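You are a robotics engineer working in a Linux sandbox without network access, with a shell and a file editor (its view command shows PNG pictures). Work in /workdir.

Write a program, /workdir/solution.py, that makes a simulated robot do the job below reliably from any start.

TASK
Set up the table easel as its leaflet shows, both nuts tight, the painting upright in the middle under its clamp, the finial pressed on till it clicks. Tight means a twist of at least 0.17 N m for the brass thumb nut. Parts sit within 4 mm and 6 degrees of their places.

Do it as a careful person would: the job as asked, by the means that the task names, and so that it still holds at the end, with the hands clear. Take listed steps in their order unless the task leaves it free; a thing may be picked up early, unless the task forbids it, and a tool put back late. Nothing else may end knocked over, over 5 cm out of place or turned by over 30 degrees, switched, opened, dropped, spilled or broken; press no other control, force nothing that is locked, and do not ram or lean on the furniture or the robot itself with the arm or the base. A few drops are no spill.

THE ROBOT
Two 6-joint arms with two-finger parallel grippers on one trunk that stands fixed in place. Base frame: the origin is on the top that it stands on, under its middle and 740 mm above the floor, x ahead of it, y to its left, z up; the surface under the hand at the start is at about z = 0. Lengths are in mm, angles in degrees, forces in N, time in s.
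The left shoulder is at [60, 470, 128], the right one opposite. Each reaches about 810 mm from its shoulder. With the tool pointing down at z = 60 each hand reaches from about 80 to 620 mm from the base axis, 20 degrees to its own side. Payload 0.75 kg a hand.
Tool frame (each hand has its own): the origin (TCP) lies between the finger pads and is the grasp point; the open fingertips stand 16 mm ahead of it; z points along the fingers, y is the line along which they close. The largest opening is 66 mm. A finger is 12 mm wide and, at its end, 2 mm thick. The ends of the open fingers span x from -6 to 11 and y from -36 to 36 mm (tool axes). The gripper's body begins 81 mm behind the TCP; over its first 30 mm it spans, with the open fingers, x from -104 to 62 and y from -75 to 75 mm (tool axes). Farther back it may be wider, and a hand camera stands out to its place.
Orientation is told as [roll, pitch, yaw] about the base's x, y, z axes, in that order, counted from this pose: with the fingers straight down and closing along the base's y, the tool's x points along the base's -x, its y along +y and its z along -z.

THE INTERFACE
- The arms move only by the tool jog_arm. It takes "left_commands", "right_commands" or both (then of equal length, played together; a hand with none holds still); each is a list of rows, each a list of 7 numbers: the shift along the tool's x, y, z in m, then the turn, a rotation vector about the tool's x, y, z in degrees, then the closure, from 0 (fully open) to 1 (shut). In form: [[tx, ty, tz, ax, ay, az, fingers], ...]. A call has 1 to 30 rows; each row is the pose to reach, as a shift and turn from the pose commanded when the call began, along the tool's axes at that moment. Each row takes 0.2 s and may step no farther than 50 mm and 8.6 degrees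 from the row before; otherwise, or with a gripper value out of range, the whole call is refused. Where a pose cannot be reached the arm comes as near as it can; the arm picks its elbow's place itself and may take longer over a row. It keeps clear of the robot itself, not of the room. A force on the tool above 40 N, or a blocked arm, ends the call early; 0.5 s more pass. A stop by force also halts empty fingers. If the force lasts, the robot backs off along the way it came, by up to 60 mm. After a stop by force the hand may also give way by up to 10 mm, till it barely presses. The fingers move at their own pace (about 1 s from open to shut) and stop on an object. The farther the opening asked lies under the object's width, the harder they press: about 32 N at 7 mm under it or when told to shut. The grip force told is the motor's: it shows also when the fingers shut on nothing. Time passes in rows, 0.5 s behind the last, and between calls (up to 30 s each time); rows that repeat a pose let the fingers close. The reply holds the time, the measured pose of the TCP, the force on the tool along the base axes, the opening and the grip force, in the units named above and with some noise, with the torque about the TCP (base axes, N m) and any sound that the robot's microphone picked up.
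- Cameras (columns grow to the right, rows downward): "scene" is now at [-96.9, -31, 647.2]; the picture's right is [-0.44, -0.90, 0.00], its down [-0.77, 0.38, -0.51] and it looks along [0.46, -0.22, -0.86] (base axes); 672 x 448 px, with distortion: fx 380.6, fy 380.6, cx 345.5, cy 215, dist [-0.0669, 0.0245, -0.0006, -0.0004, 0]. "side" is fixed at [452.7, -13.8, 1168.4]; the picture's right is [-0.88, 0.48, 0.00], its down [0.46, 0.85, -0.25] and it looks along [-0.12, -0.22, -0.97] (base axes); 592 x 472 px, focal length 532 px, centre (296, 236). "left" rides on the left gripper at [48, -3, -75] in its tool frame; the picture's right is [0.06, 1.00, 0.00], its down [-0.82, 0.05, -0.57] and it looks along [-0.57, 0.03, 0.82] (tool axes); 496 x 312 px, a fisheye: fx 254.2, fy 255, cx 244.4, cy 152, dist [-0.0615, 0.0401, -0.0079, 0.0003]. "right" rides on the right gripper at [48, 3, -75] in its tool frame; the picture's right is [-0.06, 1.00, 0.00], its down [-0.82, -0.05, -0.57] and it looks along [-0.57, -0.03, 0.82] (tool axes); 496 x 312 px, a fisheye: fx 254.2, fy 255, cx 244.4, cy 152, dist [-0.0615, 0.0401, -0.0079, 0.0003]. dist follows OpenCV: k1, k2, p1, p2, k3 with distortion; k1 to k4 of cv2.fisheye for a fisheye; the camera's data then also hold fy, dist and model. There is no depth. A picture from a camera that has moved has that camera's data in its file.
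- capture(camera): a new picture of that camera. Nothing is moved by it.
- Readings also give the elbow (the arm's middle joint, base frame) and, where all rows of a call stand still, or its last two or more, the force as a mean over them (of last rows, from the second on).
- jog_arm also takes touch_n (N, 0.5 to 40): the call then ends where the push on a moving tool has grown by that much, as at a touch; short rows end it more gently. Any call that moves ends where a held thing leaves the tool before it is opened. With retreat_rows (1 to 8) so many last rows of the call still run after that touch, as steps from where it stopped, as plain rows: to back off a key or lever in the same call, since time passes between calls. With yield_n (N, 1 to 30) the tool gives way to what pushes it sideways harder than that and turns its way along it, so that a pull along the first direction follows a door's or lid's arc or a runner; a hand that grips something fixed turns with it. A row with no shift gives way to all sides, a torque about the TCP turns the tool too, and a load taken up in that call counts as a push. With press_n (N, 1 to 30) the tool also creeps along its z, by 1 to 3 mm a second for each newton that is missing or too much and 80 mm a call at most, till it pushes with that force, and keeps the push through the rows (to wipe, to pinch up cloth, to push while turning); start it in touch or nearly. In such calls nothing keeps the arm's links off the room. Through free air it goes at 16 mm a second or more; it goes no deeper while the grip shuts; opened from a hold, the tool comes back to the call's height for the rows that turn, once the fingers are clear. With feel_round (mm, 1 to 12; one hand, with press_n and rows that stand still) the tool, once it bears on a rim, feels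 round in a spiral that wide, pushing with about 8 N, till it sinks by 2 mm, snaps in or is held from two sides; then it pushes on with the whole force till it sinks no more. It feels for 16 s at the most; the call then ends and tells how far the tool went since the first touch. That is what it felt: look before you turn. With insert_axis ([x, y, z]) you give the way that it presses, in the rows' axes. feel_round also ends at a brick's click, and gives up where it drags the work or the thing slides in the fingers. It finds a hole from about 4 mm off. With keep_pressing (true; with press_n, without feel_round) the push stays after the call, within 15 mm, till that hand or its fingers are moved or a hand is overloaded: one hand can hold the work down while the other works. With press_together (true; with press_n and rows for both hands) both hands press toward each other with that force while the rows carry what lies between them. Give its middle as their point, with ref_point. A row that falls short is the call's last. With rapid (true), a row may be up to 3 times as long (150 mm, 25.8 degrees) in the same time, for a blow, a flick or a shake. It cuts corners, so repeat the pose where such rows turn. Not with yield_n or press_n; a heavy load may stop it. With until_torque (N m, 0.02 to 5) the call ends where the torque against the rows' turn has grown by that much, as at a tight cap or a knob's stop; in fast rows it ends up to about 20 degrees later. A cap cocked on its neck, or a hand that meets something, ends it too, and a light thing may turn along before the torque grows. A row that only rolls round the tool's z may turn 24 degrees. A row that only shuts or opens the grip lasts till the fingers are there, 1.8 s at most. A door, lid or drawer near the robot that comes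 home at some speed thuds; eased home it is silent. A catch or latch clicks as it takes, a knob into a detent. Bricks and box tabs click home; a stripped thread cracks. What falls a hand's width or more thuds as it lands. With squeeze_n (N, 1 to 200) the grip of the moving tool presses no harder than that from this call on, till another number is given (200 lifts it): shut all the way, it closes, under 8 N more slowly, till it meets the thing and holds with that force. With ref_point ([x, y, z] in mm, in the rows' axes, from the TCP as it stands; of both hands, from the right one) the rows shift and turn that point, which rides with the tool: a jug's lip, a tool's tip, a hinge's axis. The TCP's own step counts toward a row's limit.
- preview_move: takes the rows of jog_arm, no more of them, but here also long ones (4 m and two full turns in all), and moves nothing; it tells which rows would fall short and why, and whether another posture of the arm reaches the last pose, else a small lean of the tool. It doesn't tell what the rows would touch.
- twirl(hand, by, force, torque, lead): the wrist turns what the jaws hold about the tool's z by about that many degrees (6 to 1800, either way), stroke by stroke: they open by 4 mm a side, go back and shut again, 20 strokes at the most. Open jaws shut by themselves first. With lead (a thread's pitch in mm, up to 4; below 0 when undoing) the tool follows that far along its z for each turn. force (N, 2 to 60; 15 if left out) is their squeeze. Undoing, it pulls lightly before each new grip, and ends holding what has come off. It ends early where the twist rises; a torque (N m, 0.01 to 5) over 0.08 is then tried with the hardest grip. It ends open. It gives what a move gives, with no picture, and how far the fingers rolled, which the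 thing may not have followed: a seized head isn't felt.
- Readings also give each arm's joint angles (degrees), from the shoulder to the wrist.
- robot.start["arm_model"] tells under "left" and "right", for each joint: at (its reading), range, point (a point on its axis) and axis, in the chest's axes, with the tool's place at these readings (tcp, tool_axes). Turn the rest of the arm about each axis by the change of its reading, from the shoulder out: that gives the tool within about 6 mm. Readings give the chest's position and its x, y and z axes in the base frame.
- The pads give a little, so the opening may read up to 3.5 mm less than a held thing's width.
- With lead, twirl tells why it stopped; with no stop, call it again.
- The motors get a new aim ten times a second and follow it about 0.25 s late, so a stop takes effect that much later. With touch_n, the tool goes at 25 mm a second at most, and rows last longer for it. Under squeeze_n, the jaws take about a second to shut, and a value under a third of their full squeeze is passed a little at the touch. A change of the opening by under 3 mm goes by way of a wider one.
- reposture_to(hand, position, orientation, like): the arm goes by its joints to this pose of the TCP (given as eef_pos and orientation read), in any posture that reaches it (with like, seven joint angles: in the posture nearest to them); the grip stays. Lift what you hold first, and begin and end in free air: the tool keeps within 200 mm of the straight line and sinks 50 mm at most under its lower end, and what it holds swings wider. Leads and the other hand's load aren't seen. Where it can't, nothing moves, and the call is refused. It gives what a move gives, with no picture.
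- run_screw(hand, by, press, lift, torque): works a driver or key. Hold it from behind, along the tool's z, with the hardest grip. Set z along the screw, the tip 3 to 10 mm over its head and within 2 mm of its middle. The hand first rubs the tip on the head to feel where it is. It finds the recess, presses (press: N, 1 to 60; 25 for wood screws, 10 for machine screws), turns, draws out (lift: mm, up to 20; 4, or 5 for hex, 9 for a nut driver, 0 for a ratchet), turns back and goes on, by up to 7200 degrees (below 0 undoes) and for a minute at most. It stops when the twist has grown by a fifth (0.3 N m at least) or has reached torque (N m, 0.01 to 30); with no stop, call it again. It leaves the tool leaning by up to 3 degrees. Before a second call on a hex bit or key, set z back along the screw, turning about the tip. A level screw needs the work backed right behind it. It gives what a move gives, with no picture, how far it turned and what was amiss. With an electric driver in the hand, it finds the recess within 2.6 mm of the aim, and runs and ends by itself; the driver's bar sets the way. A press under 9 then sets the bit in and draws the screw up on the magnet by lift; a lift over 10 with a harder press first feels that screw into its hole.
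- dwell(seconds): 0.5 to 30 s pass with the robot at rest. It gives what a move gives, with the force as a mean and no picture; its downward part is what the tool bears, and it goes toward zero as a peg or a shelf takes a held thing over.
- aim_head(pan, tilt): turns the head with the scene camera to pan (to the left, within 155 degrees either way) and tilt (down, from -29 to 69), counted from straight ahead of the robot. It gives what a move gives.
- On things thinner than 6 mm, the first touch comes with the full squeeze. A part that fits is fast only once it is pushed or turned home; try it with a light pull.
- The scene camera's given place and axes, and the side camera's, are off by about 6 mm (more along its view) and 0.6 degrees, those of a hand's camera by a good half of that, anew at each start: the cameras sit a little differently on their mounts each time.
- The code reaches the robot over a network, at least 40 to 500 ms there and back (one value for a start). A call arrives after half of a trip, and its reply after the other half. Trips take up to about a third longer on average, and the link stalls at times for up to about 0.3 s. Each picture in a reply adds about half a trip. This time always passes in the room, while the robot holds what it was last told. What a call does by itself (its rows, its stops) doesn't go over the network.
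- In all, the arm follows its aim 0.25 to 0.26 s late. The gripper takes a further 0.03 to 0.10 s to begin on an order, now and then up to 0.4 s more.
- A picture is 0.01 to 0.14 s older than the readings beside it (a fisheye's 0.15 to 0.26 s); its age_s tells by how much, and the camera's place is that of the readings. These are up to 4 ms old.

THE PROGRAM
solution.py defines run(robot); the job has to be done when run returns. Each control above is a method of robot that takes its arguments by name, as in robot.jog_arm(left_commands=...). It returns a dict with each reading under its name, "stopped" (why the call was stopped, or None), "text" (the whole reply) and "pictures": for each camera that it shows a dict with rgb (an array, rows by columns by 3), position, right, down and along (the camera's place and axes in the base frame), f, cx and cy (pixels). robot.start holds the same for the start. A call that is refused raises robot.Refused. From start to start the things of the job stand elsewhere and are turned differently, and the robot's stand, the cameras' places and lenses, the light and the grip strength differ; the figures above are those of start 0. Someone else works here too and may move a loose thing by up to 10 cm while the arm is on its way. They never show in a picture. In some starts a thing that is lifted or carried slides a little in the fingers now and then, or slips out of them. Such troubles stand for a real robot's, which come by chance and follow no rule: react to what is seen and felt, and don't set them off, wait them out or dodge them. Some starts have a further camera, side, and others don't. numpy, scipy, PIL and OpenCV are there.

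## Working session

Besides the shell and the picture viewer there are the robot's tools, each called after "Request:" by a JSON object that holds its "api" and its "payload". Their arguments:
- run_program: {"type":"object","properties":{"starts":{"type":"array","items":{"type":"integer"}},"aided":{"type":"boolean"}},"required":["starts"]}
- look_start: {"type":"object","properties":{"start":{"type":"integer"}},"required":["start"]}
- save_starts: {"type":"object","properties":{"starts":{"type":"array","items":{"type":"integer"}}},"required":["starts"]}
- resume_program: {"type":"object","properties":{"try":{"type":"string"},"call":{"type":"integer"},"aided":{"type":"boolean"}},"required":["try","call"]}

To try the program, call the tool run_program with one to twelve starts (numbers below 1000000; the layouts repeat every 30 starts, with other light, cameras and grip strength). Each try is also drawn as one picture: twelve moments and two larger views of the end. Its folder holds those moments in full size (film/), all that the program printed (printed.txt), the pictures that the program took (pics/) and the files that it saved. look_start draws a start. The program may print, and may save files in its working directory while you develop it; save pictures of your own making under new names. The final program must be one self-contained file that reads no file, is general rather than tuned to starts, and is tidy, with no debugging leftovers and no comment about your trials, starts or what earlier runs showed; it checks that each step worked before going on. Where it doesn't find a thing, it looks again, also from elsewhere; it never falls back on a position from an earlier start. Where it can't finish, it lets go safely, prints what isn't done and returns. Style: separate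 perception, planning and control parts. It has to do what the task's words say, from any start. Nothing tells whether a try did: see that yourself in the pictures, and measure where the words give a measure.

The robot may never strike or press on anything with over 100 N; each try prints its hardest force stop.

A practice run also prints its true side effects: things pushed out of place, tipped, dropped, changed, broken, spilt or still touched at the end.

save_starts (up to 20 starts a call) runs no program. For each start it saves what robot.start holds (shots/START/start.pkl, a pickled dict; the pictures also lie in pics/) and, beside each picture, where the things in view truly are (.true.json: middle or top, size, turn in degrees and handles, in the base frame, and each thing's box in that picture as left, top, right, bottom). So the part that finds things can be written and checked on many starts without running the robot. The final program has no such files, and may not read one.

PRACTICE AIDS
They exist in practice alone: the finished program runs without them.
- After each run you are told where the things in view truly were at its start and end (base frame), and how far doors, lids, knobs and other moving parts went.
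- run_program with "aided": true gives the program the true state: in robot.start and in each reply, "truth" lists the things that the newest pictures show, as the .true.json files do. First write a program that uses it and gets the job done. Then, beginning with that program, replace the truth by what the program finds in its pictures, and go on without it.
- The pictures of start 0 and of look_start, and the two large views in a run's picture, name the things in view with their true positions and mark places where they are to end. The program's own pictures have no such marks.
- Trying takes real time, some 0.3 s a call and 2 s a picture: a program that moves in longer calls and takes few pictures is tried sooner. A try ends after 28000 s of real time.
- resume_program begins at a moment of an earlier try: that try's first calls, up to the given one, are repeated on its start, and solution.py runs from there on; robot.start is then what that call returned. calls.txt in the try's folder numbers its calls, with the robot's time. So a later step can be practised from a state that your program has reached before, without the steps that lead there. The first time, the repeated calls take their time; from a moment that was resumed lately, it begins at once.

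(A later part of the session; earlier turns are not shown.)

Request:
{"api": "run_program", "payload": {"starts": [23,10,0,5,13,17,21,26], "aided": true}}

```text
start 23: the program crashed; ended at 29 s after 13 calls; force stops 0; side effects: none; picture: runs/007_start23/film.png
truly, at the start (base frame, mm): easel base middle [256.0, -171.0, 28.0], turned -82.0 degrees; easel post middle [239.0, -358.0, 84.0], turned -93.0 degrees; square collar middle [388.0, -10.0, 11.0], turned -115.0 degrees; easel post middle [294.0, -361.0, 84.0], turned -93.0 degrees; square collar middle [389.0, 82.0, 11.0], turned -60.0 degrees; canvas ledge middle [214.0, 72.0, 8.0], turned -91.0 degrees; head rail middle [285.0, 36.0, 7.0], turned -89.0 degrees; easel mast middle [349.0, -363.0, 106.0], turned -93.0 degrees; tulip painting middle [520.0, 45.0, 83.0], turned -104.0 degrees; canvas clamp middle [413.0, 163.0, 10.0], turned -75.0 degrees; water dipper middle [402.0, -459.0, 19.0], turned -96.0 degrees; short round brush middle [144.0, -354.0, 70.0], turned -93.0 degrees; short round brush middle [189.0, -356.0, 70.0], turned -93.0 degrees; brass thumb nut middle [209.0, -477.0, 7.0], turned -13.0 degrees; brass thumb nut middle [344.0, -477.0, 7.0], turned -9.0 degrees; wooden finial middle [430.0, -324.0, 11.0], turned 23.0 degrees
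truly, at the end (base frame, mm): easel base middle [256.0, -171.0, 28.0], turned -82.0 degrees; easel post middle [239.0, -358.0, 84.0], turned -93.0 degrees; square collar middle [388.0, -10.0, 11.0], turned -115.0 degrees; easel post middle [294.0, -361.0, 84.0], turned -93.0 degrees; square collar middle [389.0, 82.0, 11.0], turned -60.0 degrees; canvas ledge middle [214.0, 72.0, 8.0], turned -91.0 degrees; head rail middle [285.0, 36.0, 7.0], turned -89.0 degrees; easel mast middle [349.0, -363.0, 106.0], turned -93.0 degrees; tulip painting middle [520.0, 45.0, 83.0], turned -104.0 degrees; canvas clamp middle [413.0, 163.0, 10.0], turned -75.0 degrees; water dipper middle [402.0, -459.0, 19.0], turned -96.0 degrees; short round brush middle [144.0, -354.0, 70.0], turned -93.0 degrees; short round brush middle [189.0, -356.0, 70.0], turned -93.0 degrees; brass thumb nut middle [209.0, -477.0, 7.0], turned -13.0 degrees; brass thumb nut middle [344.0, -477.0, 7.0], turned -9.0 degrees; wooden finial middle [430.0, -324.0, 11.0], turned 23.0 degrees
still t 6.8 cmd [ 216. -171.  300.] [0. 0. 0.] err [ 0.7 -5.1 -2.6] dq [-0.39 -0.09  0.62 -0.21  0.71 -0.34] q [ 62.  -3.  80.  -0. 104.  62.] F [-1.1 -3.  -2.7] T [-0.06 -0.01  0.  ] open 66.0 0.1
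still t 7.8 cmd [ 216. -171.  300.] [0. 0. 0.] err [ 0.7 -4.9 -2.4] dq [-0.37 -0.04  0.53 -0.21  0.76 -0.33] q [ 62.  -3.  80.  -0. 104.  62.] F [-1.8 -3.9 -2.2] T [-0.12  0.06  0.  ] open 66.0 0.0
still t 8.9 cmd [ 216. -171.  300.] [0. 0. 0.] err [ 0.8 -4.6 -2.3] dq [-0.39 -0.04  0.5  -0.17  0.69 -0.33] q [ 62.  -3.  80.  -0. 104.  62.] F [-1.6 -2.9 -2.2] T [-0.07  0.04  0.  ] open 66.0 0.0
still t 9.9 cmd [ 216. -171.  300.] [0. 0. 0.] err [ 0.8 -4.4 -2.1] dq [-0.32 -0.03  0.45 -0.25  0.69 -0.29] q [ 62.  -3.  80.  -0. 104.  62.] F [-1.4 -3.2 -2.4] T [-0.09  0.01  0.01] open 66.0 0.0
dwell t 11.8 cmd [ 216. -171.  300.] [0. 0. 0.] err [ 0.8 -4.1 -1.9] dq [-0.33 -0.03  0.41 -0.21  0.64 -0.28] q [ 62.  -3.  80.  -0. 104.  62.] F [-0.5 -2.4 -0.6] T [-0.11  0.04  0.02] open 66.0 0.2
dwell t 13.6 cmd [ 216. -171.  300.] [0. 0. 0.] err [ 1.  -4.1 -1.9] dq [-0.36 -0.01  0.39 -0.21  0.64 -0.41] q [ 62.  -3.  80.  -0. 104.  62.] F [-1.2 -2.1 -1.5] T [-0.03  0.02 -0.01] open 66.0 0.1
dwell t 15.5 cmd [ 216. -171.  300.] [0. 0. 0.] err [ 1.  -3.8 -1.8] dq [-0.36 -0.01  0.37 -0.16  0.58 -0.4 ] q [ 62.  -3.  80.  -0. 104.  62.] F [-0.6 -1.3 -0.6] T [-0.03  0.03  0.02] open 66.0 0.1
dwell10 t 26.3 cmd [ 216. -171.  300.] [0. 0. 0.] err [ 1.1 -2.8 -1.5] dq [-0.27  0.09  0.19 -0.2   0.52 -0.32] q [ 62.  -3.  80.  -0. 104.  62.] F [-0.8 -1.3 -0.8] T [-0.03  0.01  0.01] open 66.0 0.1
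Traceback (most recent call last):
  File "solution.py", line 32, in run
    arm.goto(p,R,hold=2); shot(arm); k+=1
                          ~~~~^^^^^
  File "solution.py", line 13, in shot
    log.append(dict(side=arm.side,pic=r['pictures'][arm.side],pose=arm.pose(),q=six(arm.get('joint angles')),qc=ik(arm.side,arm.cp,arm.cR),force=arm.get('force')))
                                                                   ~~~~~~~~^^
  File "/workdir/dev/mot.py", line 15, in pose
    def pose(s): return np.array(s.r[s.side+'_eef_pos'],float),rpy(s.r[s.side+'_orientation'])
                                 ~~~^^^^^^^^^^^^^^^^^^^
KeyError: 'right_eef_pos'

start 10: the program crashed; ended at 26 s after 13 calls; force stops 0; side effects: none; picture: runs/007_start10/film.png
truly, at the start (base frame, mm): easel base middle [333.0, -156.0, 28.0], turned -88.0 degrees; easel post middle [237.0, -355.0, 84.0], turned -83.0 degrees; square collar middle [455.0, -37.0, 11.0], turned -103.0 degrees; easel post middle [292.0, -348.0, 84.0], turned -83.0 degrees; square collar middle [355.0, 75.0, 11.0], turned -82.0 degrees; canvas ledge middle [113.0, -43.0, 8.0], turned -87.0 degrees; head rail middle [266.0, 72.0, 7.0], turned -120.0 degrees; easel mast middle [346.0, -342.0, 106.0], turned -83.0 degrees; tulip painting middle [520.0, 58.0, 83.0], turned -79.0 degrees; canvas clamp middle [375.0, 167.0, 10.0], turned -56.0 degrees; water dipper middle [441.0, -429.0, 19.0], turned -88.0 degrees; short round brush middle [143.0, -366.0, 70.0], turned -83.0 degrees; short round brush middle [188.0, -360.0, 70.0], turned -83.0 degrees; brass thumb nut middle [236.0, -463.0, 7.0], turned -12.0 degrees; brass thumb nut middle [298.0, -475.0, 7.0], turned 13.0 degrees; wooden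 finial middle [426.0, -319.0, 11.0], turned 0.0 degrees
truly, at the end (base frame, mm): easel base middle [333.0, -156.0, 28.0], turned -88.0 degrees; easel post middle [237.0, -355.0, 84.0], turned -83.0 degrees; square collar middle [455.0, -37.0, 11.0], turned -103.0 degrees; easel post middle [292.0, -348.0, 84.0], turned -83.0 degrees; square collar middle [355.0, 75.0, 11.0], turned -82.0 degrees; canvas ledge middle [113.0, -43.0, 8.0], turned -87.0 degrees; head rail middle [266.0, 72.0, 7.0], turned -120.0 degrees; easel mast middle [346.0, -342.0, 106.0], turned -83.0 degrees; tulip painting middle [520.0, 58.0, 83.0], turned -79.0 degrees; canvas clamp middle [375.0, 167.0, 10.0], turned -56.0 degrees; water dipper middle [441.0, -429.0, 19.0], turned -88.0 degrees; short round brush middle [143.0, -366.0, 70.0], turned -83.0 degrees; short round brush middle [188.0, -360.0, 70.0], turned -83.0 degrees; brass thumb nut middle [236.0, -463.0, 7.0], turned -12.0 degrees; brass thumb nut middle [298.0, -475.0, 7.0], turned 13.0 degrees; wooden finial middle [426.0, -319.0, 11.0], turned 0.0 degrees
still t 5.8 cmd [ 293. -156.  300.] [0. 0. 0.] err [ 1.1 -0.8 -7. ] dq [-0.22  0.17  1.16  0.04 -0.55 -0.21] q [ 53.   9.  67.   0. 106.  53.] F [-2.5 -3.8 -3.9] T [ 0.09 -0.09  0.  ] open 65.7 0.0
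still t 6.6 cmd [ 293. -156.  300.] [0. 0. 0.] err [ 1.1 -0.7 -6.9] dq [-0.21  0.2   1.1   0.04 -0.52 -0.2 ] q [ 53.   9.  66.   0. 106.  53.] F [-3.2 -2.9 -3.7] T [ 0.1  -0.08  0.01] open 65.7 0.0
still t 7.4 cmd [ 293. -156.  300.] [0. 0. 0.] err [ 1.1 -0.6 -6.8] dq [-0.2   0.22  1.05  0.04 -0.49 -0.19] q [ 53.   9.  66.   0. 106.  53.] F [-1.9 -3.5 -2.8] T [ 0.08 -0.09 -0.01] open 65.7 0.1
still t 8.2 cmd [ 293. -156.  300.] [0. 0. 0.] err [ 1.2 -0.7 -6.6] dq [-0.22  0.23  1.    0.04 -0.45 -0.21] q [ 53.   9.  66.   0. 106.  53.] F [-2.2 -3.9 -2. ] T [ 0.06 -0.1   0.  ] open 65.7 0.1
dwell t 9.7 cmd [ 293. -156.  300.] [0. 0. 0.] err [ 1.2 -0.6 -6.5] dq [-0.21  0.25  0.95  0.04 -0.42 -0.21] q [ 53.   9.  66.   0. 106.  53.] F [-1.9 -2.7 -1.7] T [ 0.05 -0.1   0.03] open 65.7 0.0
dwell t 11.3 cmd [ 293. -156.  300.] [0. 0. 0.] err [ 1.2 -0.4 -6.4] dq [-0.2   0.29  0.88  0.04 -0.39 -0.19] q [ 53.   9.  66.   0. 106.  53.] F [-1.  -3.5 -2.1] T [ 0.03 -0.07  0.02] open 65.7 0.1
dwell t 12.9 cmd [ 293. -156.  300.] [0. 0. 0.] err [ 1.2 -0.3 -6.4] dq [-0.19  0.31  0.85  0.04 -0.38 -0.18] q [ 53.   9.  66.   0. 106.  53.] F [-2.2 -2.6 -1.4] T [ 0.05 -0.05  0.03] open 65.7 0.0
dwell10 t 23.5 cmd [ 293. -156.  300.] [0. 0. 0.] err [ 1.1  0.6 -6.8] dq [-0.14  0.48  0.7   0.13 -0.34 -0.21] q [ 53.   9.  66.   0. 106.  53.] F [-1.  -1.  -1.4] T [ 0.05 -0.01  0.01] open 65.7 0.0
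Traceback (most recent call last):
  File "solution.py", line 32, in run
    arm.goto(p,R,hold=2); shot(arm); k+=1
                          ~~~~^^^^^
  File "solution.py", line 13, in shot
    log.append(dict(side=arm.side,pic=r['pictures'][arm.side],pose=arm.pose(),q=six(arm.get('joint angles')),qc=ik(arm.side,arm.cp,arm.cR),force=arm.get('force')))
                                                                   ~~~~~~~~^^
  File "/workdir/dev/mot.py", line 15, in pose
    def pose(s): return np.array(s.r[s.side+'_eef_pos'],float),rpy(s.r[s.side+'_orientation'])
                                 ~~~^^^^^^^^^^^^^^^^^^^
KeyError: 'right_eef_pos'

start 0: the program crashed; ended at 25 s after 13 calls; force stops 0; side effects: none; picture: runs/007_start0/film.png
truly, at the start (base frame, mm): easel base middle [280.0, -221.0, 28.0], turned -81.0 degrees; easel post middle [304.0, -411.0, 84.0], turned -86.0 degrees; square collar middle [406.0, -51.0, 11.0], turned -67.0 degrees; easel post middle [359.0, -407.0, 84.0], turned -86.0 degrees; square collar middle [286.0, -63.0, 11.0], turned -126.0 degrees; canvas ledge middle [177.0, 40.0, 8.0], turned -60.0 degrees; head rail middle [302.0, 51.0, 7.0], turned -75.0 degrees; easel mast middle [414.0, -403.0, 106.0], turned -86.0 degrees; tulip painting middle [491.0, -48.0, 83.0], turned -124.0 degrees; canvas clamp middle [427.0, 70.0, 10.0], turned -82.0 degrees; water dipper middle [405.0, -535.0, 19.0], turned -84.0 degrees; short round brush middle [209.0, -418.0, 70.0], turned -86.0 degrees; short round brush middle [254.0, -414.0, 70.0], turned -86.0 degrees; brass thumb nut middle [325.0, -536.0, 7.0], turned 5.0 degrees; brass thumb nut middle [217.0, -507.0, 7.0], turned -15.0 degrees; wooden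 finial middle [341.0, -493.0, 11.0], turned 0.0 degrees
truly, at the end (base frame, mm): easel base middle [280.0, -221.0, 28.0], turned -81.0 degrees; easel post middle [304.0, -411.0, 84.0], turned -86.0 degrees; square collar middle [406.0, -51.0, 11.0], turned -67.0 degrees; easel post middle [359.0, -407.0, 84.0], turned -86.0 degrees; square collar middle [286.0, -63.0, 11.0], turned -126.0 degrees; canvas ledge middle [177.0, 40.0, 8.0], turned -60.0 degrees; head rail middle [302.0, 51.0, 7.0], turned -75.0 degrees; easel mast middle [414.0, -403.0, 106.0], turned -86.0 degrees; tulip painting middle [491.0, -48.0, 83.0], turned -124.0 degrees; canvas clamp middle [427.0, 70.0, 10.0], turned -82.0 degrees; water dipper middle [405.0, -535.0, 19.0], turned -84.0 degrees; short round brush middle [209.0, -418.0, 70.0], turned -86.0 degrees; short round brush middle [254.0, -414.0, 70.0], turned -86.0 degrees; brass thumb nut middle [325.0, -536.0, 7.0], turned 5.0 degrees; brass thumb nut middle [217.0, -507.0, 7.0], turned -15.0 degrees; wooden finial middle [341.0, -493.0, 11.0], turned 0.0 degrees
still t 4.7 cmd [ 240. -221.  300.] [0. 0. 0.] err [-2.1 -3.7 -3.4] dq [-0.06 -0.23  0.91 -0.04  0.4   0.02] q [ 54.  -9.  87.  -0. 103.  54.] F [-1.6 -3.  -2.1] T [-0.09  0.09 -0.03] open 66.1 0.0
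still t 5.5 cmd [ 240. -221.  300.] [0. 0. 0.] err [-1.9 -3.  -3.7] dq [-0.04 -0.26  1.   -0.01  0.12 -0.04] q [ 54.  -9.  87.  -0. 103.  54.] F [-1.5 -2.6 -0.9] T [-0.06  0.07  0.03] open 66.1 0.1
still t 6.3 cmd [ 240. -221.  300.] [0. 0. 0.] err [-1.9 -2.9 -3.6] dq [-0.03 -0.24  0.96 -0.01  0.14 -0.03] q [ 54.  -9.  87.  -0. 103.  54.] F [-1.2 -2.6 -1.2] T [-0.1   0.06 -0.01] open 66.1 0.1
still t 7.1 cmd [ 240. -221.  300.] [0. 0. 0.] err [-1.8 -2.8 -3.6] dq [-0.03 -0.21  0.93 -0.01  0.14 -0.03] q [ 54.  -9.  87.  -0. 103.  54.] F [-1.9 -1.3 -0.6] T [-0.08  0.1   0.03] open 66.1 0.1
dwell t 8.7 cmd [ 240. -221.  300.] [0. 0. 0.] err [-1.8 -2.6 -3.5] dq [-0.01 -0.18  0.88 -0.01  0.16 -0.01] q [ 54.  -9.  87.  -0. 103.  54.] F [-0.8 -2.1 -1.2] T [-0.05  0.06  0.03] open 66.1 0.1
dwell t 10.3 cmd [ 240. -221.  300.] [0. 0. 0.] err [-1.5 -2.5 -3.6] dq [-0.08 -0.19  0.9   0.05  0.06 -0.07] q [ 54.  -9.  87.   0. 103.  54.] F [-1.4 -1.4 -1.3] T [-0.08  0.02  0.01] open 66.1 0.0
dwell t 11.8 cmd [ 240. -221.  300.] [0. 0. 0.] err [-1.4 -2.4 -3.6] dq [-0.09 -0.16  0.88  0.05  0.06 -0.08] q [ 54.  -9.  87.   0. 103.  54.] F [-0.6 -1.4 -0.7] T [-0.1   0.04  0.03] open 66.1 0.1
dwell10 t 22.4 cmd [ 240. -221.  300.] [0. 0. 0.] err [-1.1 -1.8 -3.8] dq [-0.01 -0.08  0.83 -0.03 -0.03 -0.02] q [ 54.  -9.  87.  -0. 103.  54.] F [-0.8 -1.  -0.8] T [-0.04  0.    0.06] open 66.1 0.0
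Traceback (most recent call last):
  File "solution.py", line 32, in run
    arm.goto(p,R,hold=2); shot(arm); k+=1
                          ~~~~^^^^^
  File "solution.py", line 13, in shot
    log.append(dict(side=arm.side,pic=r['pictures'][arm.side],pose=arm.pose(),q=six(arm.get('joint angles')),qc=ik(arm.side,arm.cp,arm.cR),force=arm.get('force')))
                                                                   ~~~~~~~~^^
  File "/workdir/dev/mot.py", line 15, in pose
    def pose(s): return np.array(s.r[s.side+'_eef_pos'],float),rpy(s.r[s.side+'_orientation'])
                                 ~~~^^^^^^^^^^^^^^^^^^^
KeyError: 'right_eef_pos'

start 5: the program crashed; ended at 27 s after 13 calls; force stops 0; side effects: none; picture: runs/007_start5/film.png
truly, at the start (base frame, mm): easel base middle [249.0, -228.0, 28.0], turned -84.0 degrees; easel post middle [321.0, -411.0, 84.0], turned -93.0 degrees; square collar middle [355.0, -51.0, 11.0], turned -87.0 degrees; easel post middle [376.0, -414.0, 84.0], turned -93.0 degrees; square collar middle [371.0, 11.0, 11.0], turned -80.0 degrees; canvas ledge middle [164.0, 32.0, 8.0], turned -100.0 degrees; head rail middle [277.0, 11.0, 7.0], turned -105.0 degrees; easel mast middle [431.0, -416.0, 106.0], turned -93.0 degrees; tulip painting middle [455.0, -15.0, 83.0], turned -102.0 degrees; canvas clamp middle [379.0, 107.0, 10.0], turned -99.0 degrees; water dipper middle [319.0, -545.0, 19.0], turned -116.0 degrees; short round brush middle [227.0, -407.0, 70.0], turned -93.0 degrees; short round brush middle [272.0, -409.0, 70.0], turned -93.0 degrees; brass thumb nut middle [181.0, -477.0, 7.0], turned 7.0 degrees; brass thumb nut middle [232.0, -492.0, 7.0], turned -14.0 degrees; wooden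 finial middle [275.0, -489.0, 11.0], turned -3.0 degrees
truly, at the end (base frame, mm): easel base middle [249.0, -228.0, 28.0], turned -84.0 degrees; easel post middle [321.0, -411.0, 84.0], turned -93.0 degrees; square collar middle [355.0, -51.0, 11.0], turned -87.0 degrees; easel post middle [376.0, -414.0, 84.0], turned -93.0 degrees; square collar middle [371.0, 11.0, 11.0], turned -80.0 degrees; canvas ledge middle [164.0, 32.0, 8.0], turned -100.0 degrees; head rail middle [277.0, 11.0, 7.0], turned -105.0 degrees; easel mast middle [431.0, -416.0, 106.0], turned -93.0 degrees; tulip painting middle [455.0, -15.0, 83.0], turned -102.0 degrees; canvas clamp middle [379.0, 107.0, 10.0], turned -99.0 degrees; water dipper middle [319.0, -545.0, 19.0], turned -116.0 degrees; short round brush middle [227.0, -407.0, 70.0], turned -93.0 degrees; short round brush middle [272.0, -409.0, 70.0], turned -93.0 degrees; brass thumb nut middle [181.0, -477.0, 7.0], turned 7.0 degrees; brass thumb nut middle [232.0, -492.0, 7.0], turned -14.0 degrees; wooden finial middle [275.0, -489.0, 11.0], turned -3.0 degrees
still t 5.2 cmd [ 209. -228.  300.] [0. 0. 0.] err [-1.  -2.4 -3.7] dq [ 0.03 -0.09  0.81 -0.17  0.11 -0.  ] q [ 58. -13.  91.  -0. 103.  58.] F [-0.9 -2.5 -2.6] T [-0.1   0.05  0.02] open 66.0 0.1
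still t 6.2 cmd [ 209. -228.  300.] [0. 0. 0.] err [-0.9 -2.2 -3.5] dq [ 0.   -0.09  0.78 -0.11  0.07 -0.03] q [ 58. -13.  91.  -0. 103.  58.] F [-1.5 -2.9 -1.3] T [-0.1   0.12 -0.01] open 66.0 0.0
still t 7.2 cmd [ 209. -228.  300.] [0. 0. 0.] err [-0.9 -1.9 -3.4] dq [ 0.09 -0.07  0.74 -0.2   0.04  0.05] q [ 58. -13.  91.  -0. 103.  58.] F [-1.4 -1.8 -1.3] T [-0.09  0.05 -0.01] open 66.0 0.1
still t 8.2 cmd [ 209. -228.  300.] [0. 0. 0.] err [-0.8 -1.8 -3.3] dq [ 0.09 -0.04  0.69 -0.2   0.05  0.04] q [ 58. -13.  91.  -0. 103.  58.] F [-1.9 -2.5 -1.2] T [-0.09  0.08  0.02] open 66.0 0.1
dwell t 10.0 cmd [ 209. -228.  300.] [0. 0. 0.] err [-0.7 -1.5 -3.1] dq [ 0.06 -0.03  0.64 -0.15  0.01  0.03] q [ 58. -13.  91.  -0. 103.  58.] F [-0.2 -2.1 -1.5] T [-0.08  0.03  0.03] open 66.0 0.0
dwell t 11.8 cmd [ 209. -228.  300.] [0. 0. 0.] err [-0.8 -1.5 -2.9] dq [ 0.08 -0.04  0.6  -0.15  0.05  0.05] q [ 58. -13.  91.  -0. 103.  58.] F [-0.5 -1.4 -0.9] T [-0.07  0.03  0.  ] open 66.0 0.1
dwell t 13.6 cmd [ 209. -228.  300.] [0. 0. 0.] err [-0.7 -1.3 -2.8] dq [ 0.11 -0.08  0.63 -0.18 -0.07  0.07] q [ 58. -13.  91.  -0. 103.  58.] F [-0.3 -2.1 -1.1] T [-0.06  0.04  0.02] open 66.0 0.0
dwell10 t 24.4 cmd [ 209. -228.  300.] [0. 0. 0.] err [-0.2 -0.3 -2.6] dq [ 0.13  0.14  0.38 -0.18 -0.04 -0.01] q [ 59. -13.  90.  -0. 103.  58.] F [-0.9 -0.6 -0.3] T [-0.03  0.04  0.07] open 66.0 0.1
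Traceback (most recent call last):
  File "solution.py", line 32, in run
    arm.goto(p,R,hold=2); shot(arm); k+=1
                          ~~~~^^^^^
  File "solution.py", line 13, in shot
    log.append(dict(side=arm.side,pic=r['pictures'][arm.side],pose=arm.pose(),q=six(arm.get('joint angles')),qc=ik(arm.side,arm.cp,arm.cR),force=arm.get('force')))
                                                                   ~~~~~~~~^^
  File "/workdir/dev/mot.py", line 15, in pose
    def pose(s): return np.array(s.r[s.side+'_eef_pos'],float),rpy(s.r[s.side+'_orientation'])
                                 ~~~^^^^^^^^^^^^^^^^^^^
KeyError: 'right_eef_pos'

start 13: the program crashed; ended at 25 s after 13 calls; force stops 0; side effects: none; picture: runs/007_start13/film.png
truly, at the start (base frame, mm): easel base middle [260.0, -155.0, 28.0], turned -88.0 degrees; easel post middle [256.0, -345.0, 84.0], turned -96.0 degrees; square collar middle [378.0, -108.0, 11.0], turned -88.0 degrees; easel post middle [311.0, -350.0, 84.0], turned -96.0 degrees; square collar middle [380.0, -16.0, 11.0], turned -81.0 degrees; canvas ledge middle [200.0, 92.0, 8.0], turned -59.0 degrees; head rail middle [301.0, 78.0, 7.0], turned -96.0 degrees; easel mast middle [366.0, -355.0, 106.0], turned -96.0 degrees; tulip painting middle [456.0, -42.0, 83.0], turned -109.0 degrees; canvas clamp middle [434.0, 115.0, 10.0], turned -122.0 degrees; water dipper middle [399.0, -453.0, 19.0], turned -105.0 degrees; short round brush middle [162.0, -335.0, 70.0], turned -96.0 degrees; short round brush middle [207.0, -340.0, 70.0], turned -96.0 degrees; brass thumb nut middle [176.0, -465.0, 7.0], turned -30.0 degrees; brass thumb nut middle [248.0, -461.0, 7.0], turned -17.0 degrees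; wooden finial middle [440.0, -319.0, 11.0], turned -16.0 degrees
truly, at the end (base frame, mm): easel base middle [260.0, -155.0, 28.0], turned -88.0 degrees; easel post middle [256.0, -345.0, 84.0], turned -96.0 degrees; square collar middle [378.0, -108.0, 11.0], turned -88.0 degrees; easel post middle [311.0, -350.0, 84.0], turned -96.0 degrees; square collar middle [380.0, -16.0, 11.0], turned -81.0 degrees; canvas ledge middle [200.0, 92.0, 8.0], turned -59.0 degrees; head rail middle [301.0, 78.0, 7.0], turned -96.0 degrees; easel mast middle [366.0, -355.0, 106.0], turned -96.0 degrees; tulip painting middle [456.0, -42.0, 83.0], turned -109.0 degrees; canvas clamp middle [434.0, 115.0, 10.0], turned -122.0 degrees; water dipper middle [399.0, -453.0, 19.0], turned -105.0 degrees; short round brush middle [162.0, -335.0, 70.0], turned -96.0 degrees; short round brush middle [207.0, -340.0, 70.0], turned -96.0 degrees; brass thumb nut middle [176.0, -465.0, 7.0], turned -30.0 degrees; brass thumb nut middle [248.0, -461.0, 7.0], turned -17.0 degrees; wooden finial middle [440.0, -319.0, 11.0], turned -16.0 degrees
still t 5.2 cmd [ 220. -155.  300.] [0. 0. 0.] err [-4.3 -1.4 -2.8] dq [0.52 0.01 0.55 0.   0.56 0.42] q [ 64.   0.  76.   0. 104.  63.] F [-1.2 -3.3 -2.3] T [-0.09  0.05  0.03] open 65.8 0.1
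still t 5.9 cmd [ 220. -155.  300.] [0. 0. 0.] err [-4.3 -1.2 -2.7] dq [ 0.56 -0.05  0.59 -0.04  0.44  0.45] q [ 64.   0.  76.  -0. 104.  64.] F [-1.2 -2.6 -2.8] T [-0.06  0.04 -0.04] open 65.8 0.0
still t 6.7 cmd [ 220. -155.  300.] [0. 0. 0.] err [-4.3 -1.3 -2.7] dq [ 0.56 -0.07  0.62 -0.04  0.43  0.44] q [ 64.   0.  76.  -0. 104.  64.] F [-0.7 -2.6 -1.7] T [-0.11  0.05  0.01] open 65.8 0.1
still t 7.5 cmd [ 220. -155.  300.] [0. 0. 0.] err [-4.3 -1.1 -2.6] dq [ 0.57 -0.02  0.55 -0.04  0.46  0.46] q [ 64.   0.  76.  -0. 104.  64.] F [-0.5 -3.1 -1.9] T [-0.05  0.03  0.03] open 65.8 0.0
dwell t 9.0 cmd [ 220. -155.  300.] [0. 0. 0.] err [-4.3 -0.9 -2.5] dq [ 0.56 -0.05  0.55 -0.    0.39  0.36] q [ 64.   0.  76.  -0. 104.  63.] F [-1.4 -2.2 -1.2] T [-0.1   0.01  0.  ] open 65.8 0.0
dwell t 10.6 cmd [ 220. -155.  300.] [0. 0. 0.] err [-4.3 -0.5 -2.2] dq [0.59 0.04 0.39 0.   0.47 0.39] q [ 64.   1.  76.   0. 104.  63.] F [-0.8 -2.4 -1. ] T [-0.04  0.06  0.01] open 65.8 0.0
dwell t 12.2 cmd [ 220. -155.  300.] [0. 0. 0.] err [-4.2 -0.3 -2.2] dq [0.59 0.09 0.33 0.   0.48 0.39] q [ 64.   1.  76.   0. 104.  63.] F [-0.9 -2.8 -0.8] T [-0.05  0.03  0.01] open 65.8 0.0
dwell10 t 22.7 cmd [ 220. -155.  300.] [0. 0. 0.] err [-4.2  0.5 -2.3] dq [0.62 0.16 0.26 0.05 0.38 0.43] q [ 64.   1.  76.   0. 104.  64.] F [-0.2 -0.9 -1.2] T [-0.02  0.03  0.  ] open 65.8 0.0
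Traceback (most recent call last):
  File "solution.py", line 32, in run
    arm.goto(p,R,hold=2); shot(arm); k+=1
                          ~~~~^^^^^
  File "solution.py", line 13, in shot
    log.append(dict(side=arm.side,pic=r['pictures'][arm.side],pose=arm.pose(),q=six(arm.get('joint angles')),qc=ik(arm.side,arm.cp,arm.cR),force=arm.get('force')))
                                                                   ~~~~~~~~^^
  File "/workdir/dev/mot.py", line 15, in pose
    def pose(s): return np.array(s.r[s.side+'_eef_pos'],float),rpy(s.r[s.side+'_orientation'])
                                 ~~~^^^^^^^^^^^^^^^^^^^
KeyError: 'right_eef_pos'

start 17: the program crashed; ended at 26 s after 13 calls; force stops 0; side effects: none; picture: runs/007_start17/film.png
truly, at the start (base frame, mm): easel base middle [275.0, -161.0, 28.0], turned -93.0 degrees; easel post middle [220.0, -359.0, 84.0], turned -88.0 degrees; square collar middle [371.0, 7.0, 11.0], turned -89.0 degrees; easel post middle [275.0, -357.0, 84.0], turned -88.0 degrees; square collar middle [426.0, -54.0, 11.0], turned -59.0 degrees; canvas ledge middle [119.0, -28.0, 8.0], turned -86.0 degrees; head rail middle [283.0, 45.0, 7.0], turned -119.0 degrees; easel mast middle [330.0, -356.0, 106.0], turned -88.0 degrees; tulip painting middle [464.0, 71.0, 83.0], turned -103.0 degrees; canvas clamp middle [273.0, 155.0, 10.0], turned -66.0 degrees; water dipper middle [424.0, -369.0, 19.0], turned -117.0 degrees; short round brush middle [125.0, -362.0, 70.0], turned -88.0 degrees; short round brush middle [170.0, -361.0, 70.0], turned -88.0 degrees; brass thumb nut middle [286.0, -474.0, 7.0], turned 2.0 degrees; brass thumb nut middle [185.0, -431.0, 7.0], turned -31.0 degrees; wooden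 finial middle [347.0, -434.0, 11.0], turned -28.0 degrees
truly, at the end (base frame, mm): easel base middle [275.0, -161.0, 28.0], turned -93.0 degrees; easel post middle [220.0, -359.0, 84.0], turned -88.0 degrees; square collar middle [371.0, 7.0, 11.0], turned -89.0 degrees; easel post middle [275.0, -357.0, 84.0], turned -88.0 degrees; square collar middle [426.0, -54.0, 11.0], turned -59.0 degrees; canvas ledge middle [119.0, -28.0, 8.0], turned -86.0 degrees; head rail middle [283.0, 45.0, 7.0], turned -119.0 degrees; easel mast middle [330.0, -356.0, 106.0], turned -88.0 degrees; tulip painting middle [464.0, 71.0, 83.0], turned -103.0 degrees; canvas clamp middle [273.0, 155.0, 10.0], turned -66.0 degrees; water dipper middle [424.0, -369.0, 19.0], turned -117.0 degrees; short round brush middle [125.0, -362.0, 70.0], turned -88.0 degrees; short round brush middle [170.0, -361.0, 70.0], turned -88.0 degrees; brass thumb nut middle [286.0, -474.0, 7.0], turned 2.0 degrees; brass thumb nut middle [185.0, -431.0, 7.0], turned -31.0 degrees; wooden finial middle [347.0, -434.0, 11.0], turned -28.0 degrees
still t 5.9 cmd [ 235. -161.  300.] [0. 0. 0.] err [-0.8 -2.4 -4. ] dq [-0.04  0.09  0.69 -0.06  0.34 -0.16] q [ 60.   1.  76.  -0. 104.  60.] F [-2.  -3.3 -2.9] T [-0.04  0.04  0.03] open 65.9 0.0
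still t 6.7 cmd [ 235. -161.  300.] [0. 0. 0.] err [-0.7 -2.3 -3.9] dq [-0.08  0.06  0.7  -0.01  0.27 -0.19] q [ 60.   1.  76.  -0. 104.  60.] F [-1.2 -2.9 -2.8] T [-0.02  0.07  0.04] open 65.9 0.1
still t 7.5 cmd [ 235. -161.  300.] [0. 0. 0.] err [-0.7 -2.1 -3.8] dq [-0.01  0.06  0.68 -0.1   0.24 -0.14] q [ 60.   1.  76.  -0. 104.  60.] F [-2.4 -3.2 -1.6] T [-0.07  0.07  0.01] open 65.9 0.0
still t 8.3 cmd [ 235. -161.  300.] [0. 0. 0.] err [-0.6 -2.2 -3.6] dq [-0.03  0.07  0.63 -0.1   0.28 -0.26] q [ 60.   1.  76.  -0. 104.  60.] F [-1.2 -2.9 -2.1] T [-0.06  0.05  0.01] open 65.9 0.0
dwell t 9.9 cmd [ 235. -161.  300.] [0. 0. 0.] err [-0.5 -2.  -3.4] dq [-0.06  0.06  0.6  -0.05  0.23 -0.28] q [ 60.   1.  76.  -0. 104.  60.] F [-2.8 -3.3 -1.7] T [-0.07  0.06  0.02] open 65.9 0.0
dwell t 11.5 cmd [ 235. -161.  300.] [0. 0. 0.] err [-0.5 -1.7 -3.2] dq [-0.04  0.12  0.49 -0.05  0.29 -0.25] q [ 60.   1.  76.  -0. 104.  60.] F [-1.5 -2.6 -2. ] T [-0.06  0.07  0.  ] open 65.9 0.0
dwell t 13.1 cmd [ 235. -161.  300.] [0. 0. 0.] err [-0.4 -1.5 -3.3] dq [ 0.01  0.13  0.5  -0.14  0.22 -0.22] q [ 60.   1.  76.  -0. 104.  60.] F [ 0.  -2.3 -1.9] T [-0.01  0.05  0.03] open 65.9 0.0
dwell10 t 23.7 cmd [ 235. -161.  300.] [0. 0. 0.] err [-0.2 -0.6 -3.4] dq [ 0.03  0.24  0.38 -0.09  0.14 -0.19] q [ 61.   1.  76.  -0. 104.  60.] F [-0.8 -1.3 -0.2] T [0.   0.03 0.  ] open 65.9 0.1
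Traceback (most recent call last):
  File "solution.py", line 32, in run
    arm.goto(p,R,hold=2); shot(arm); k+=1
                          ~~~~^^^^^
  File "solution.py", line 13, in shot
    log.append(dict(side=arm.side,pic=r['pictures'][arm.side],pose=arm.pose(),q=six(arm.get('joint angles')),qc=ik(arm.side,arm.cp,arm.cR),force=arm.get('force')))
                                                                   ~~~~~~~~^^
  File "/workdir/dev/mot.py", line 15, in pose
    def pose(s): return np.array(s.r[s.side+'_eef_pos'],float),rpy(s.r[s.side+'_orientation'])
                                 ~~~^^^^^^^^^^^^^^^^^^^
KeyError: 'right_eef_pos'

start 21: the program crashed; ended at 26 s after 13 calls; force stops 0; side effects: none; picture: runs/007_start21/film.png
truly, at the start (base frame, mm): easel base middle [257.0, -223.0, 28.0], turned -97.0 degrees; easel post middle [325.0, -396.0, 84.0], turned -89.0 degrees; square collar middle [374.0, -59.0, 11.0], turned -99.0 degrees; easel post middle [380.0, -395.0, 84.0], turned -89.0 degrees; square collar middle [327.0, 13.0, 11.0], turned -105.0 degrees; canvas ledge middle [188.0, 31.0, 8.0], turned -79.0 degrees; head rail middle [270.0, 33.0, 7.0], turned -95.0 degrees; easel mast middle [435.0, -395.0, 106.0], turned -89.0 degrees; tulip painting middle [473.0, 25.0, 83.0], turned -101.0 degrees; canvas clamp middle [345.0, 107.0, 10.0], turned -114.0 degrees; water dipper middle [411.0, -499.0, 19.0], turned -71.0 degrees; short round brush middle [230.0, -397.0, 70.0], turned -89.0 degrees; short round brush middle [275.0, -396.0, 70.0], turned -89.0 degrees; brass thumb nut middle [196.0, -483.0, 7.0], turned 35.0 degrees; brass thumb nut middle [277.0, -481.0, 7.0], turned 17.0 degrees; wooden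 finial middle [334.0, -495.0, 11.0], turned -28.0 degrees
truly, at the end (base frame, mm): easel base middle [257.0, -223.0, 28.0], turned -97.0 degrees; easel post middle [325.0, -396.0, 84.0], turned -89.0 degrees; square collar middle [374.0, -59.0, 11.0], turned -99.0 degrees; easel post middle [380.0, -395.0, 84.0], turned -89.0 degrees; square collar middle [327.0, 13.0, 11.0], turned -105.0 degrees; canvas ledge middle [188.0, 31.0, 8.0], turned -79.0 degrees; head rail middle [270.0, 33.0, 7.0], turned -95.0 degrees; easel mast middle [435.0, -395.0, 106.0], turned -89.0 degrees; tulip painting middle [473.0, 25.0, 83.0], turned -101.0 degrees; canvas clamp middle [345.0, 107.0, 10.0], turned -114.0 degrees; water dipper middle [411.0, -499.0, 19.0], turned -71.0 degrees; short round brush middle [230.0, -397.0, 70.0], turned -89.0 degrees; short round brush middle [275.0, -396.0, 70.0], turned -89.0 degrees; brass thumb nut middle [196.0, -483.0, 7.0], turned 35.0 degrees; brass thumb nut middle [277.0, -481.0, 7.0], turned 17.0 degrees; wooden finial middle [334.0, -495.0, 11.0], turned -28.0 degrees
still t 4.8 cmd [ 217. -223.  300.] [0. 0. 0.] err [-0.1 -1.8 -0.4] dq [-0.16 -0.17  0.24 -0.02  0.14 -0.16] q [ 57. -11.  89.  -0. 103.  57.] F [ 0.3 -0.9  1.4] T [-0.09  0.06  0.  ] open 66.0 0.1
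still t 5.7 cmd [ 217. -223.  300.] [0. 0. 0.] err [-0.1 -1.8 -0.6] dq [-0.16 -0.17  0.29 -0.02  0.1  -0.16] q [ 57. -11.  89.  -0. 103.  57.] F [0.9 0.3 2.2] T [-0.13  0.05  0.03] open 66.0 0.0
still t 6.7 cmd [ 217. -223.  300.] [0. 0. 0.] err [-0.3 -1.5 -1. ] dq [-0.06 -0.11  0.31 -0.08  0.11 -0.07] q [ 58. -11.  89.  -0. 103.  57.] F [-0.7 -0.3  1.5] T [-0.06  0.04  0.02] open 66.0 0.0
still t 7.5 cmd [ 217. -223.  300.] [0. 0. 0.] err [-0.3 -1.5 -1.2] dq [-0.11 -0.08  0.32  0.01  0.12 -0.11] q [ 57. -11.  89.   0. 103.  57.] F [ 0.4 -0.3  1. ] T [-0.1   0.04 -0.03] open 66.0 0.1
dwell t 9.3 cmd [ 217. -223.  300.] [0. 0. 0.] err [-0.3 -1.4 -1.4] dq [-0.1  -0.07  0.35  0.01  0.09 -0.2 ] q [ 57. -11.  89.   0. 103.  57.] F [ 0.4 -0.8  0.9] T [-0.09  0.05  0.01] open 66.0 0.1
dwell t 11.0 cmd [ 217. -223.  300.] [0. 0. 0.] err [-0.4 -1.3 -1.8] dq [-0.08 -0.09  0.44  0.01  0.01 -0.17] q [ 57. -11.  89.   0. 103.  57.] F [-0.1  0.3  0.8] T [-0.07  0.07  0.02] open 66.0 0.1
dwell t 12.7 cmd [ 217. -223.  300.] [0. 0. 0.] err [-0.4 -1.3 -2. ] dq [-0.08 -0.09  0.49  0.01 -0.03 -0.17] q [ 57. -11.  89.   0. 103.  57.] F [-0.3  0.2  1.5] T [-0.07  0.    0.02] open 66.0 0.0
dwell10 t 23.4 cmd [ 217. -223.  300.] [0. 0. 0.] err [-0.4 -0.7 -2.8] dq [-0.03  0.06  0.49  0.04 -0.05 -0.13] q [ 58. -11.  89.   0. 103.  57.] F [-1.5 -1.7  0.3] T [-0.04 -0.02  0.01] open 66.0 0.1
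Traceback (most recent call last):
  File "solution.py", line 32, in run
    arm.goto(p,R,hold=2); shot(arm); k+=1
                          ~~~~^^^^^
  File "solution.py", line 13, in shot
    log.append(dict(side=arm.side,pic=r['pictures'][arm.side],pose=arm.pose(),q=six(arm.get('joint angles')),qc=ik(arm.side,arm.cp,arm.cR),force=arm.get('force')))
                                                                   ~~~~~~~~^^
  File "/workdir/dev/mot.py", line 15, in pose
    def pose(s): return np.array(s.r[s.side+'_eef_pos'],float),rpy(s.r[s.side+'_orientation'])
                                 ~~~^^^^^^^^^^^^^^^^^^^
KeyError: 'right_eef_pos'

start 26: the program crashed; ended at 29 s after 13 calls; force stops 0; side effects: none; picture: runs/007_start26/film.png
truly, at the start (base frame, mm): easel base middle [329.0, -222.0, 28.0], turned -85.0 degrees; easel post middle [357.0, -397.0, 84.0], turned -93.0 degrees; square collar middle [482.0, -154.0, 11.0], turned -72.0 degrees; easel post middle [412.0, -400.0, 84.0], turned -93.0 degrees; square collar middle [374.0, 25.0, 11.0], turned -88.0 degrees; canvas ledge middle [219.0, 32.0, 8.0], turned -67.0 degrees; head rail middle [317.0, 11.0, 7.0], turned -96.0 degrees; easel mast middle [467.0, -403.0, 106.0], turned -93.0 degrees; tulip painting middle [457.0, -7.0, 83.0], turned -91.0 degrees; canvas clamp middle [386.0, 109.0, 10.0], turned -75.0 degrees; water dipper middle [414.0, -525.0, 19.0], turned -90.0 degrees; short round brush middle [262.0, -392.0, 70.0], turned -93.0 degrees; short round brush middle [307.0, -395.0, 70.0], turned -93.0 degrees; brass thumb nut middle [194.0, -373.0, 7.0], turned -10.0 degrees; brass thumb nut middle [171.0, -421.0, 7.0], turned 3.0 degrees; wooden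 finial middle [437.0, -463.0, 11.0], turned 2.0 degrees
truly, at the end (base frame, mm): easel base middle [329.0, -222.0, 28.0], turned -85.0 degrees; easel post middle [357.0, -397.0, 84.0], turned -93.0 degrees; square collar middle [482.0, -154.0, 11.0], turned -72.0 degrees; easel post middle [412.0, -400.0, 84.0], turned -93.0 degrees; square collar middle [374.0, 25.0, 11.0], turned -88.0 degrees; canvas ledge middle [219.0, 32.0, 8.0], turned -67.0 degrees; head rail middle [317.0, 11.0, 7.0], turned -96.0 degrees; easel mast middle [467.0, -403.0, 106.0], turned -93.0 degrees; tulip painting middle [457.0, -7.0, 83.0], turned -91.0 degrees; canvas clamp middle [386.0, 109.0, 10.0], turned -75.0 degrees; water dipper middle [414.0, -525.0, 19.0], turned -90.0 degrees; short round brush middle [262.0, -392.0, 70.0], turned -93.0 degrees; short round brush middle [307.0, -395.0, 70.0], turned -93.0 degrees; brass thumb nut middle [194.0, -373.0, 7.0], turned -10.0 degrees; brass thumb nut middle [171.0, -421.0, 7.0], turned 3.0 degrees; wooden finial middle [437.0, -463.0, 11.0], turned 2.0 degrees
still t 5.6 cmd [ 289. -222.  300.] [0. 0. 0.] err [-0.3 -1.4 -2.2] dq [-0.02  0.39 -0.01 -0.18  0.69 -0.17] q [ 47.  -2.  79.  -0. 104.  47.] F [-2.  -3.3 -1.8] T [-0.12  0.11 -0.01] open 65.9 0.1
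still t 6.7 cmd [ 289. -222.  300.] [0. 0. 0.] err [-0.2 -1.2 -2.1] dq [-0.01  0.43 -0.08 -0.18  0.72 -0.16] q [ 47.  -2.  79.  -0. 104.  47.] F [-2.3 -2.  -1.9] T [-0.09  0.07  0.04] open 65.9 0.0
still t 7.8 cmd [ 289. -222.  300.] [0. 0. 0.] err [-0.2 -1.1 -2.1] dq [ 0.04  0.4  -0.05 -0.25  0.65 -0.22] q [ 47.  -2.  79.  -0. 104.  47.] F [-1.2 -2.4 -2.6] T [-0.04  0.1   0.  ] open 65.9 0.0
still t 8.9 cmd [ 289. -222.  300.] [0. 0. 0.] err [-0.1 -0.9 -2. ] dq [ 0.01  0.4  -0.06 -0.18  0.59 -0.23] q [ 47.  -2.  79.  -0. 104.  47.] F [-2.  -1.5 -1.9] T [-0.08  0.03 -0.01] open 65.9 0.2
dwell t 10.8 cmd [ 289. -222.  300.] [0. 0. 0.] err [ 0.  -0.6 -1.8] dq [ 0.04  0.46 -0.18 -0.18  0.64 -0.21] q [ 47.  -2.  79.  -0. 104.  47.] F [-1.3 -2.1 -0.8] T [-0.1   0.05  0.  ] open 65.9 0.1
dwell t 12.7 cmd [ 289. -222.  300.] [0. 0. 0.] err [ 0.3 -0.3 -1.7] dq [ 0.03  0.55 -0.3  -0.18  0.68 -0.21] q [ 47.  -2.  79.  -0. 104.  47.] F [-2.2 -2.3 -0.5] T [-0.03  0.05  0.03] open 65.9 0.1
dwell t 14.6 cmd [ 289. -222.  300.] [0. 0. 0.] err [ 0.3 -0.1 -1.6] dq [ 0.06  0.49 -0.25 -0.19  0.55 -0.19] q [ 47.  -2.  79.  -0. 104.  47.] F [-1.5 -1.5 -1.2] T [-0.04  0.01  0.01] open 65.9 0.1
dwell10 t 25.4 cmd [ 289. -222.  300.] [0. 0. 0.] err [ 0.4  0.6 -1.6] dq [ 0.13  0.6  -0.38 -0.19  0.57 -0.12] q [ 47.  -2.  79.  -0. 104.  47.] F [ 0.5 -0.7 -0.9] T [-0.05 -0.02  0.03] open 65.9 0.0
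Traceback (most recent call last):
  File "solution.py", line 32, in run
    arm.goto(p,R,hold=2); shot(arm); k+=1
                          ~~~~^^^^^
  File "solution.py", line 13, in shot
    log.append(dict(side=arm.side,pic=r['pictures'][arm.side],pose=arm.pose(),q=six(arm.get('joint angles')),qc=ik(arm.side,arm.cp,arm.cR),force=arm.get('force')))
                                                                   ~~~~~~~~^^
  File "/workdir/dev/mot.py", line 15, in pose
    def pose(s): return np.array(s.r[s.side+'_eef_pos'],float),rpy(s.r[s.side+'_orientation'])
                                 ~~~^^^^^^^^^^^^^^^^^^^
KeyError: 'right_eef_pos'
```

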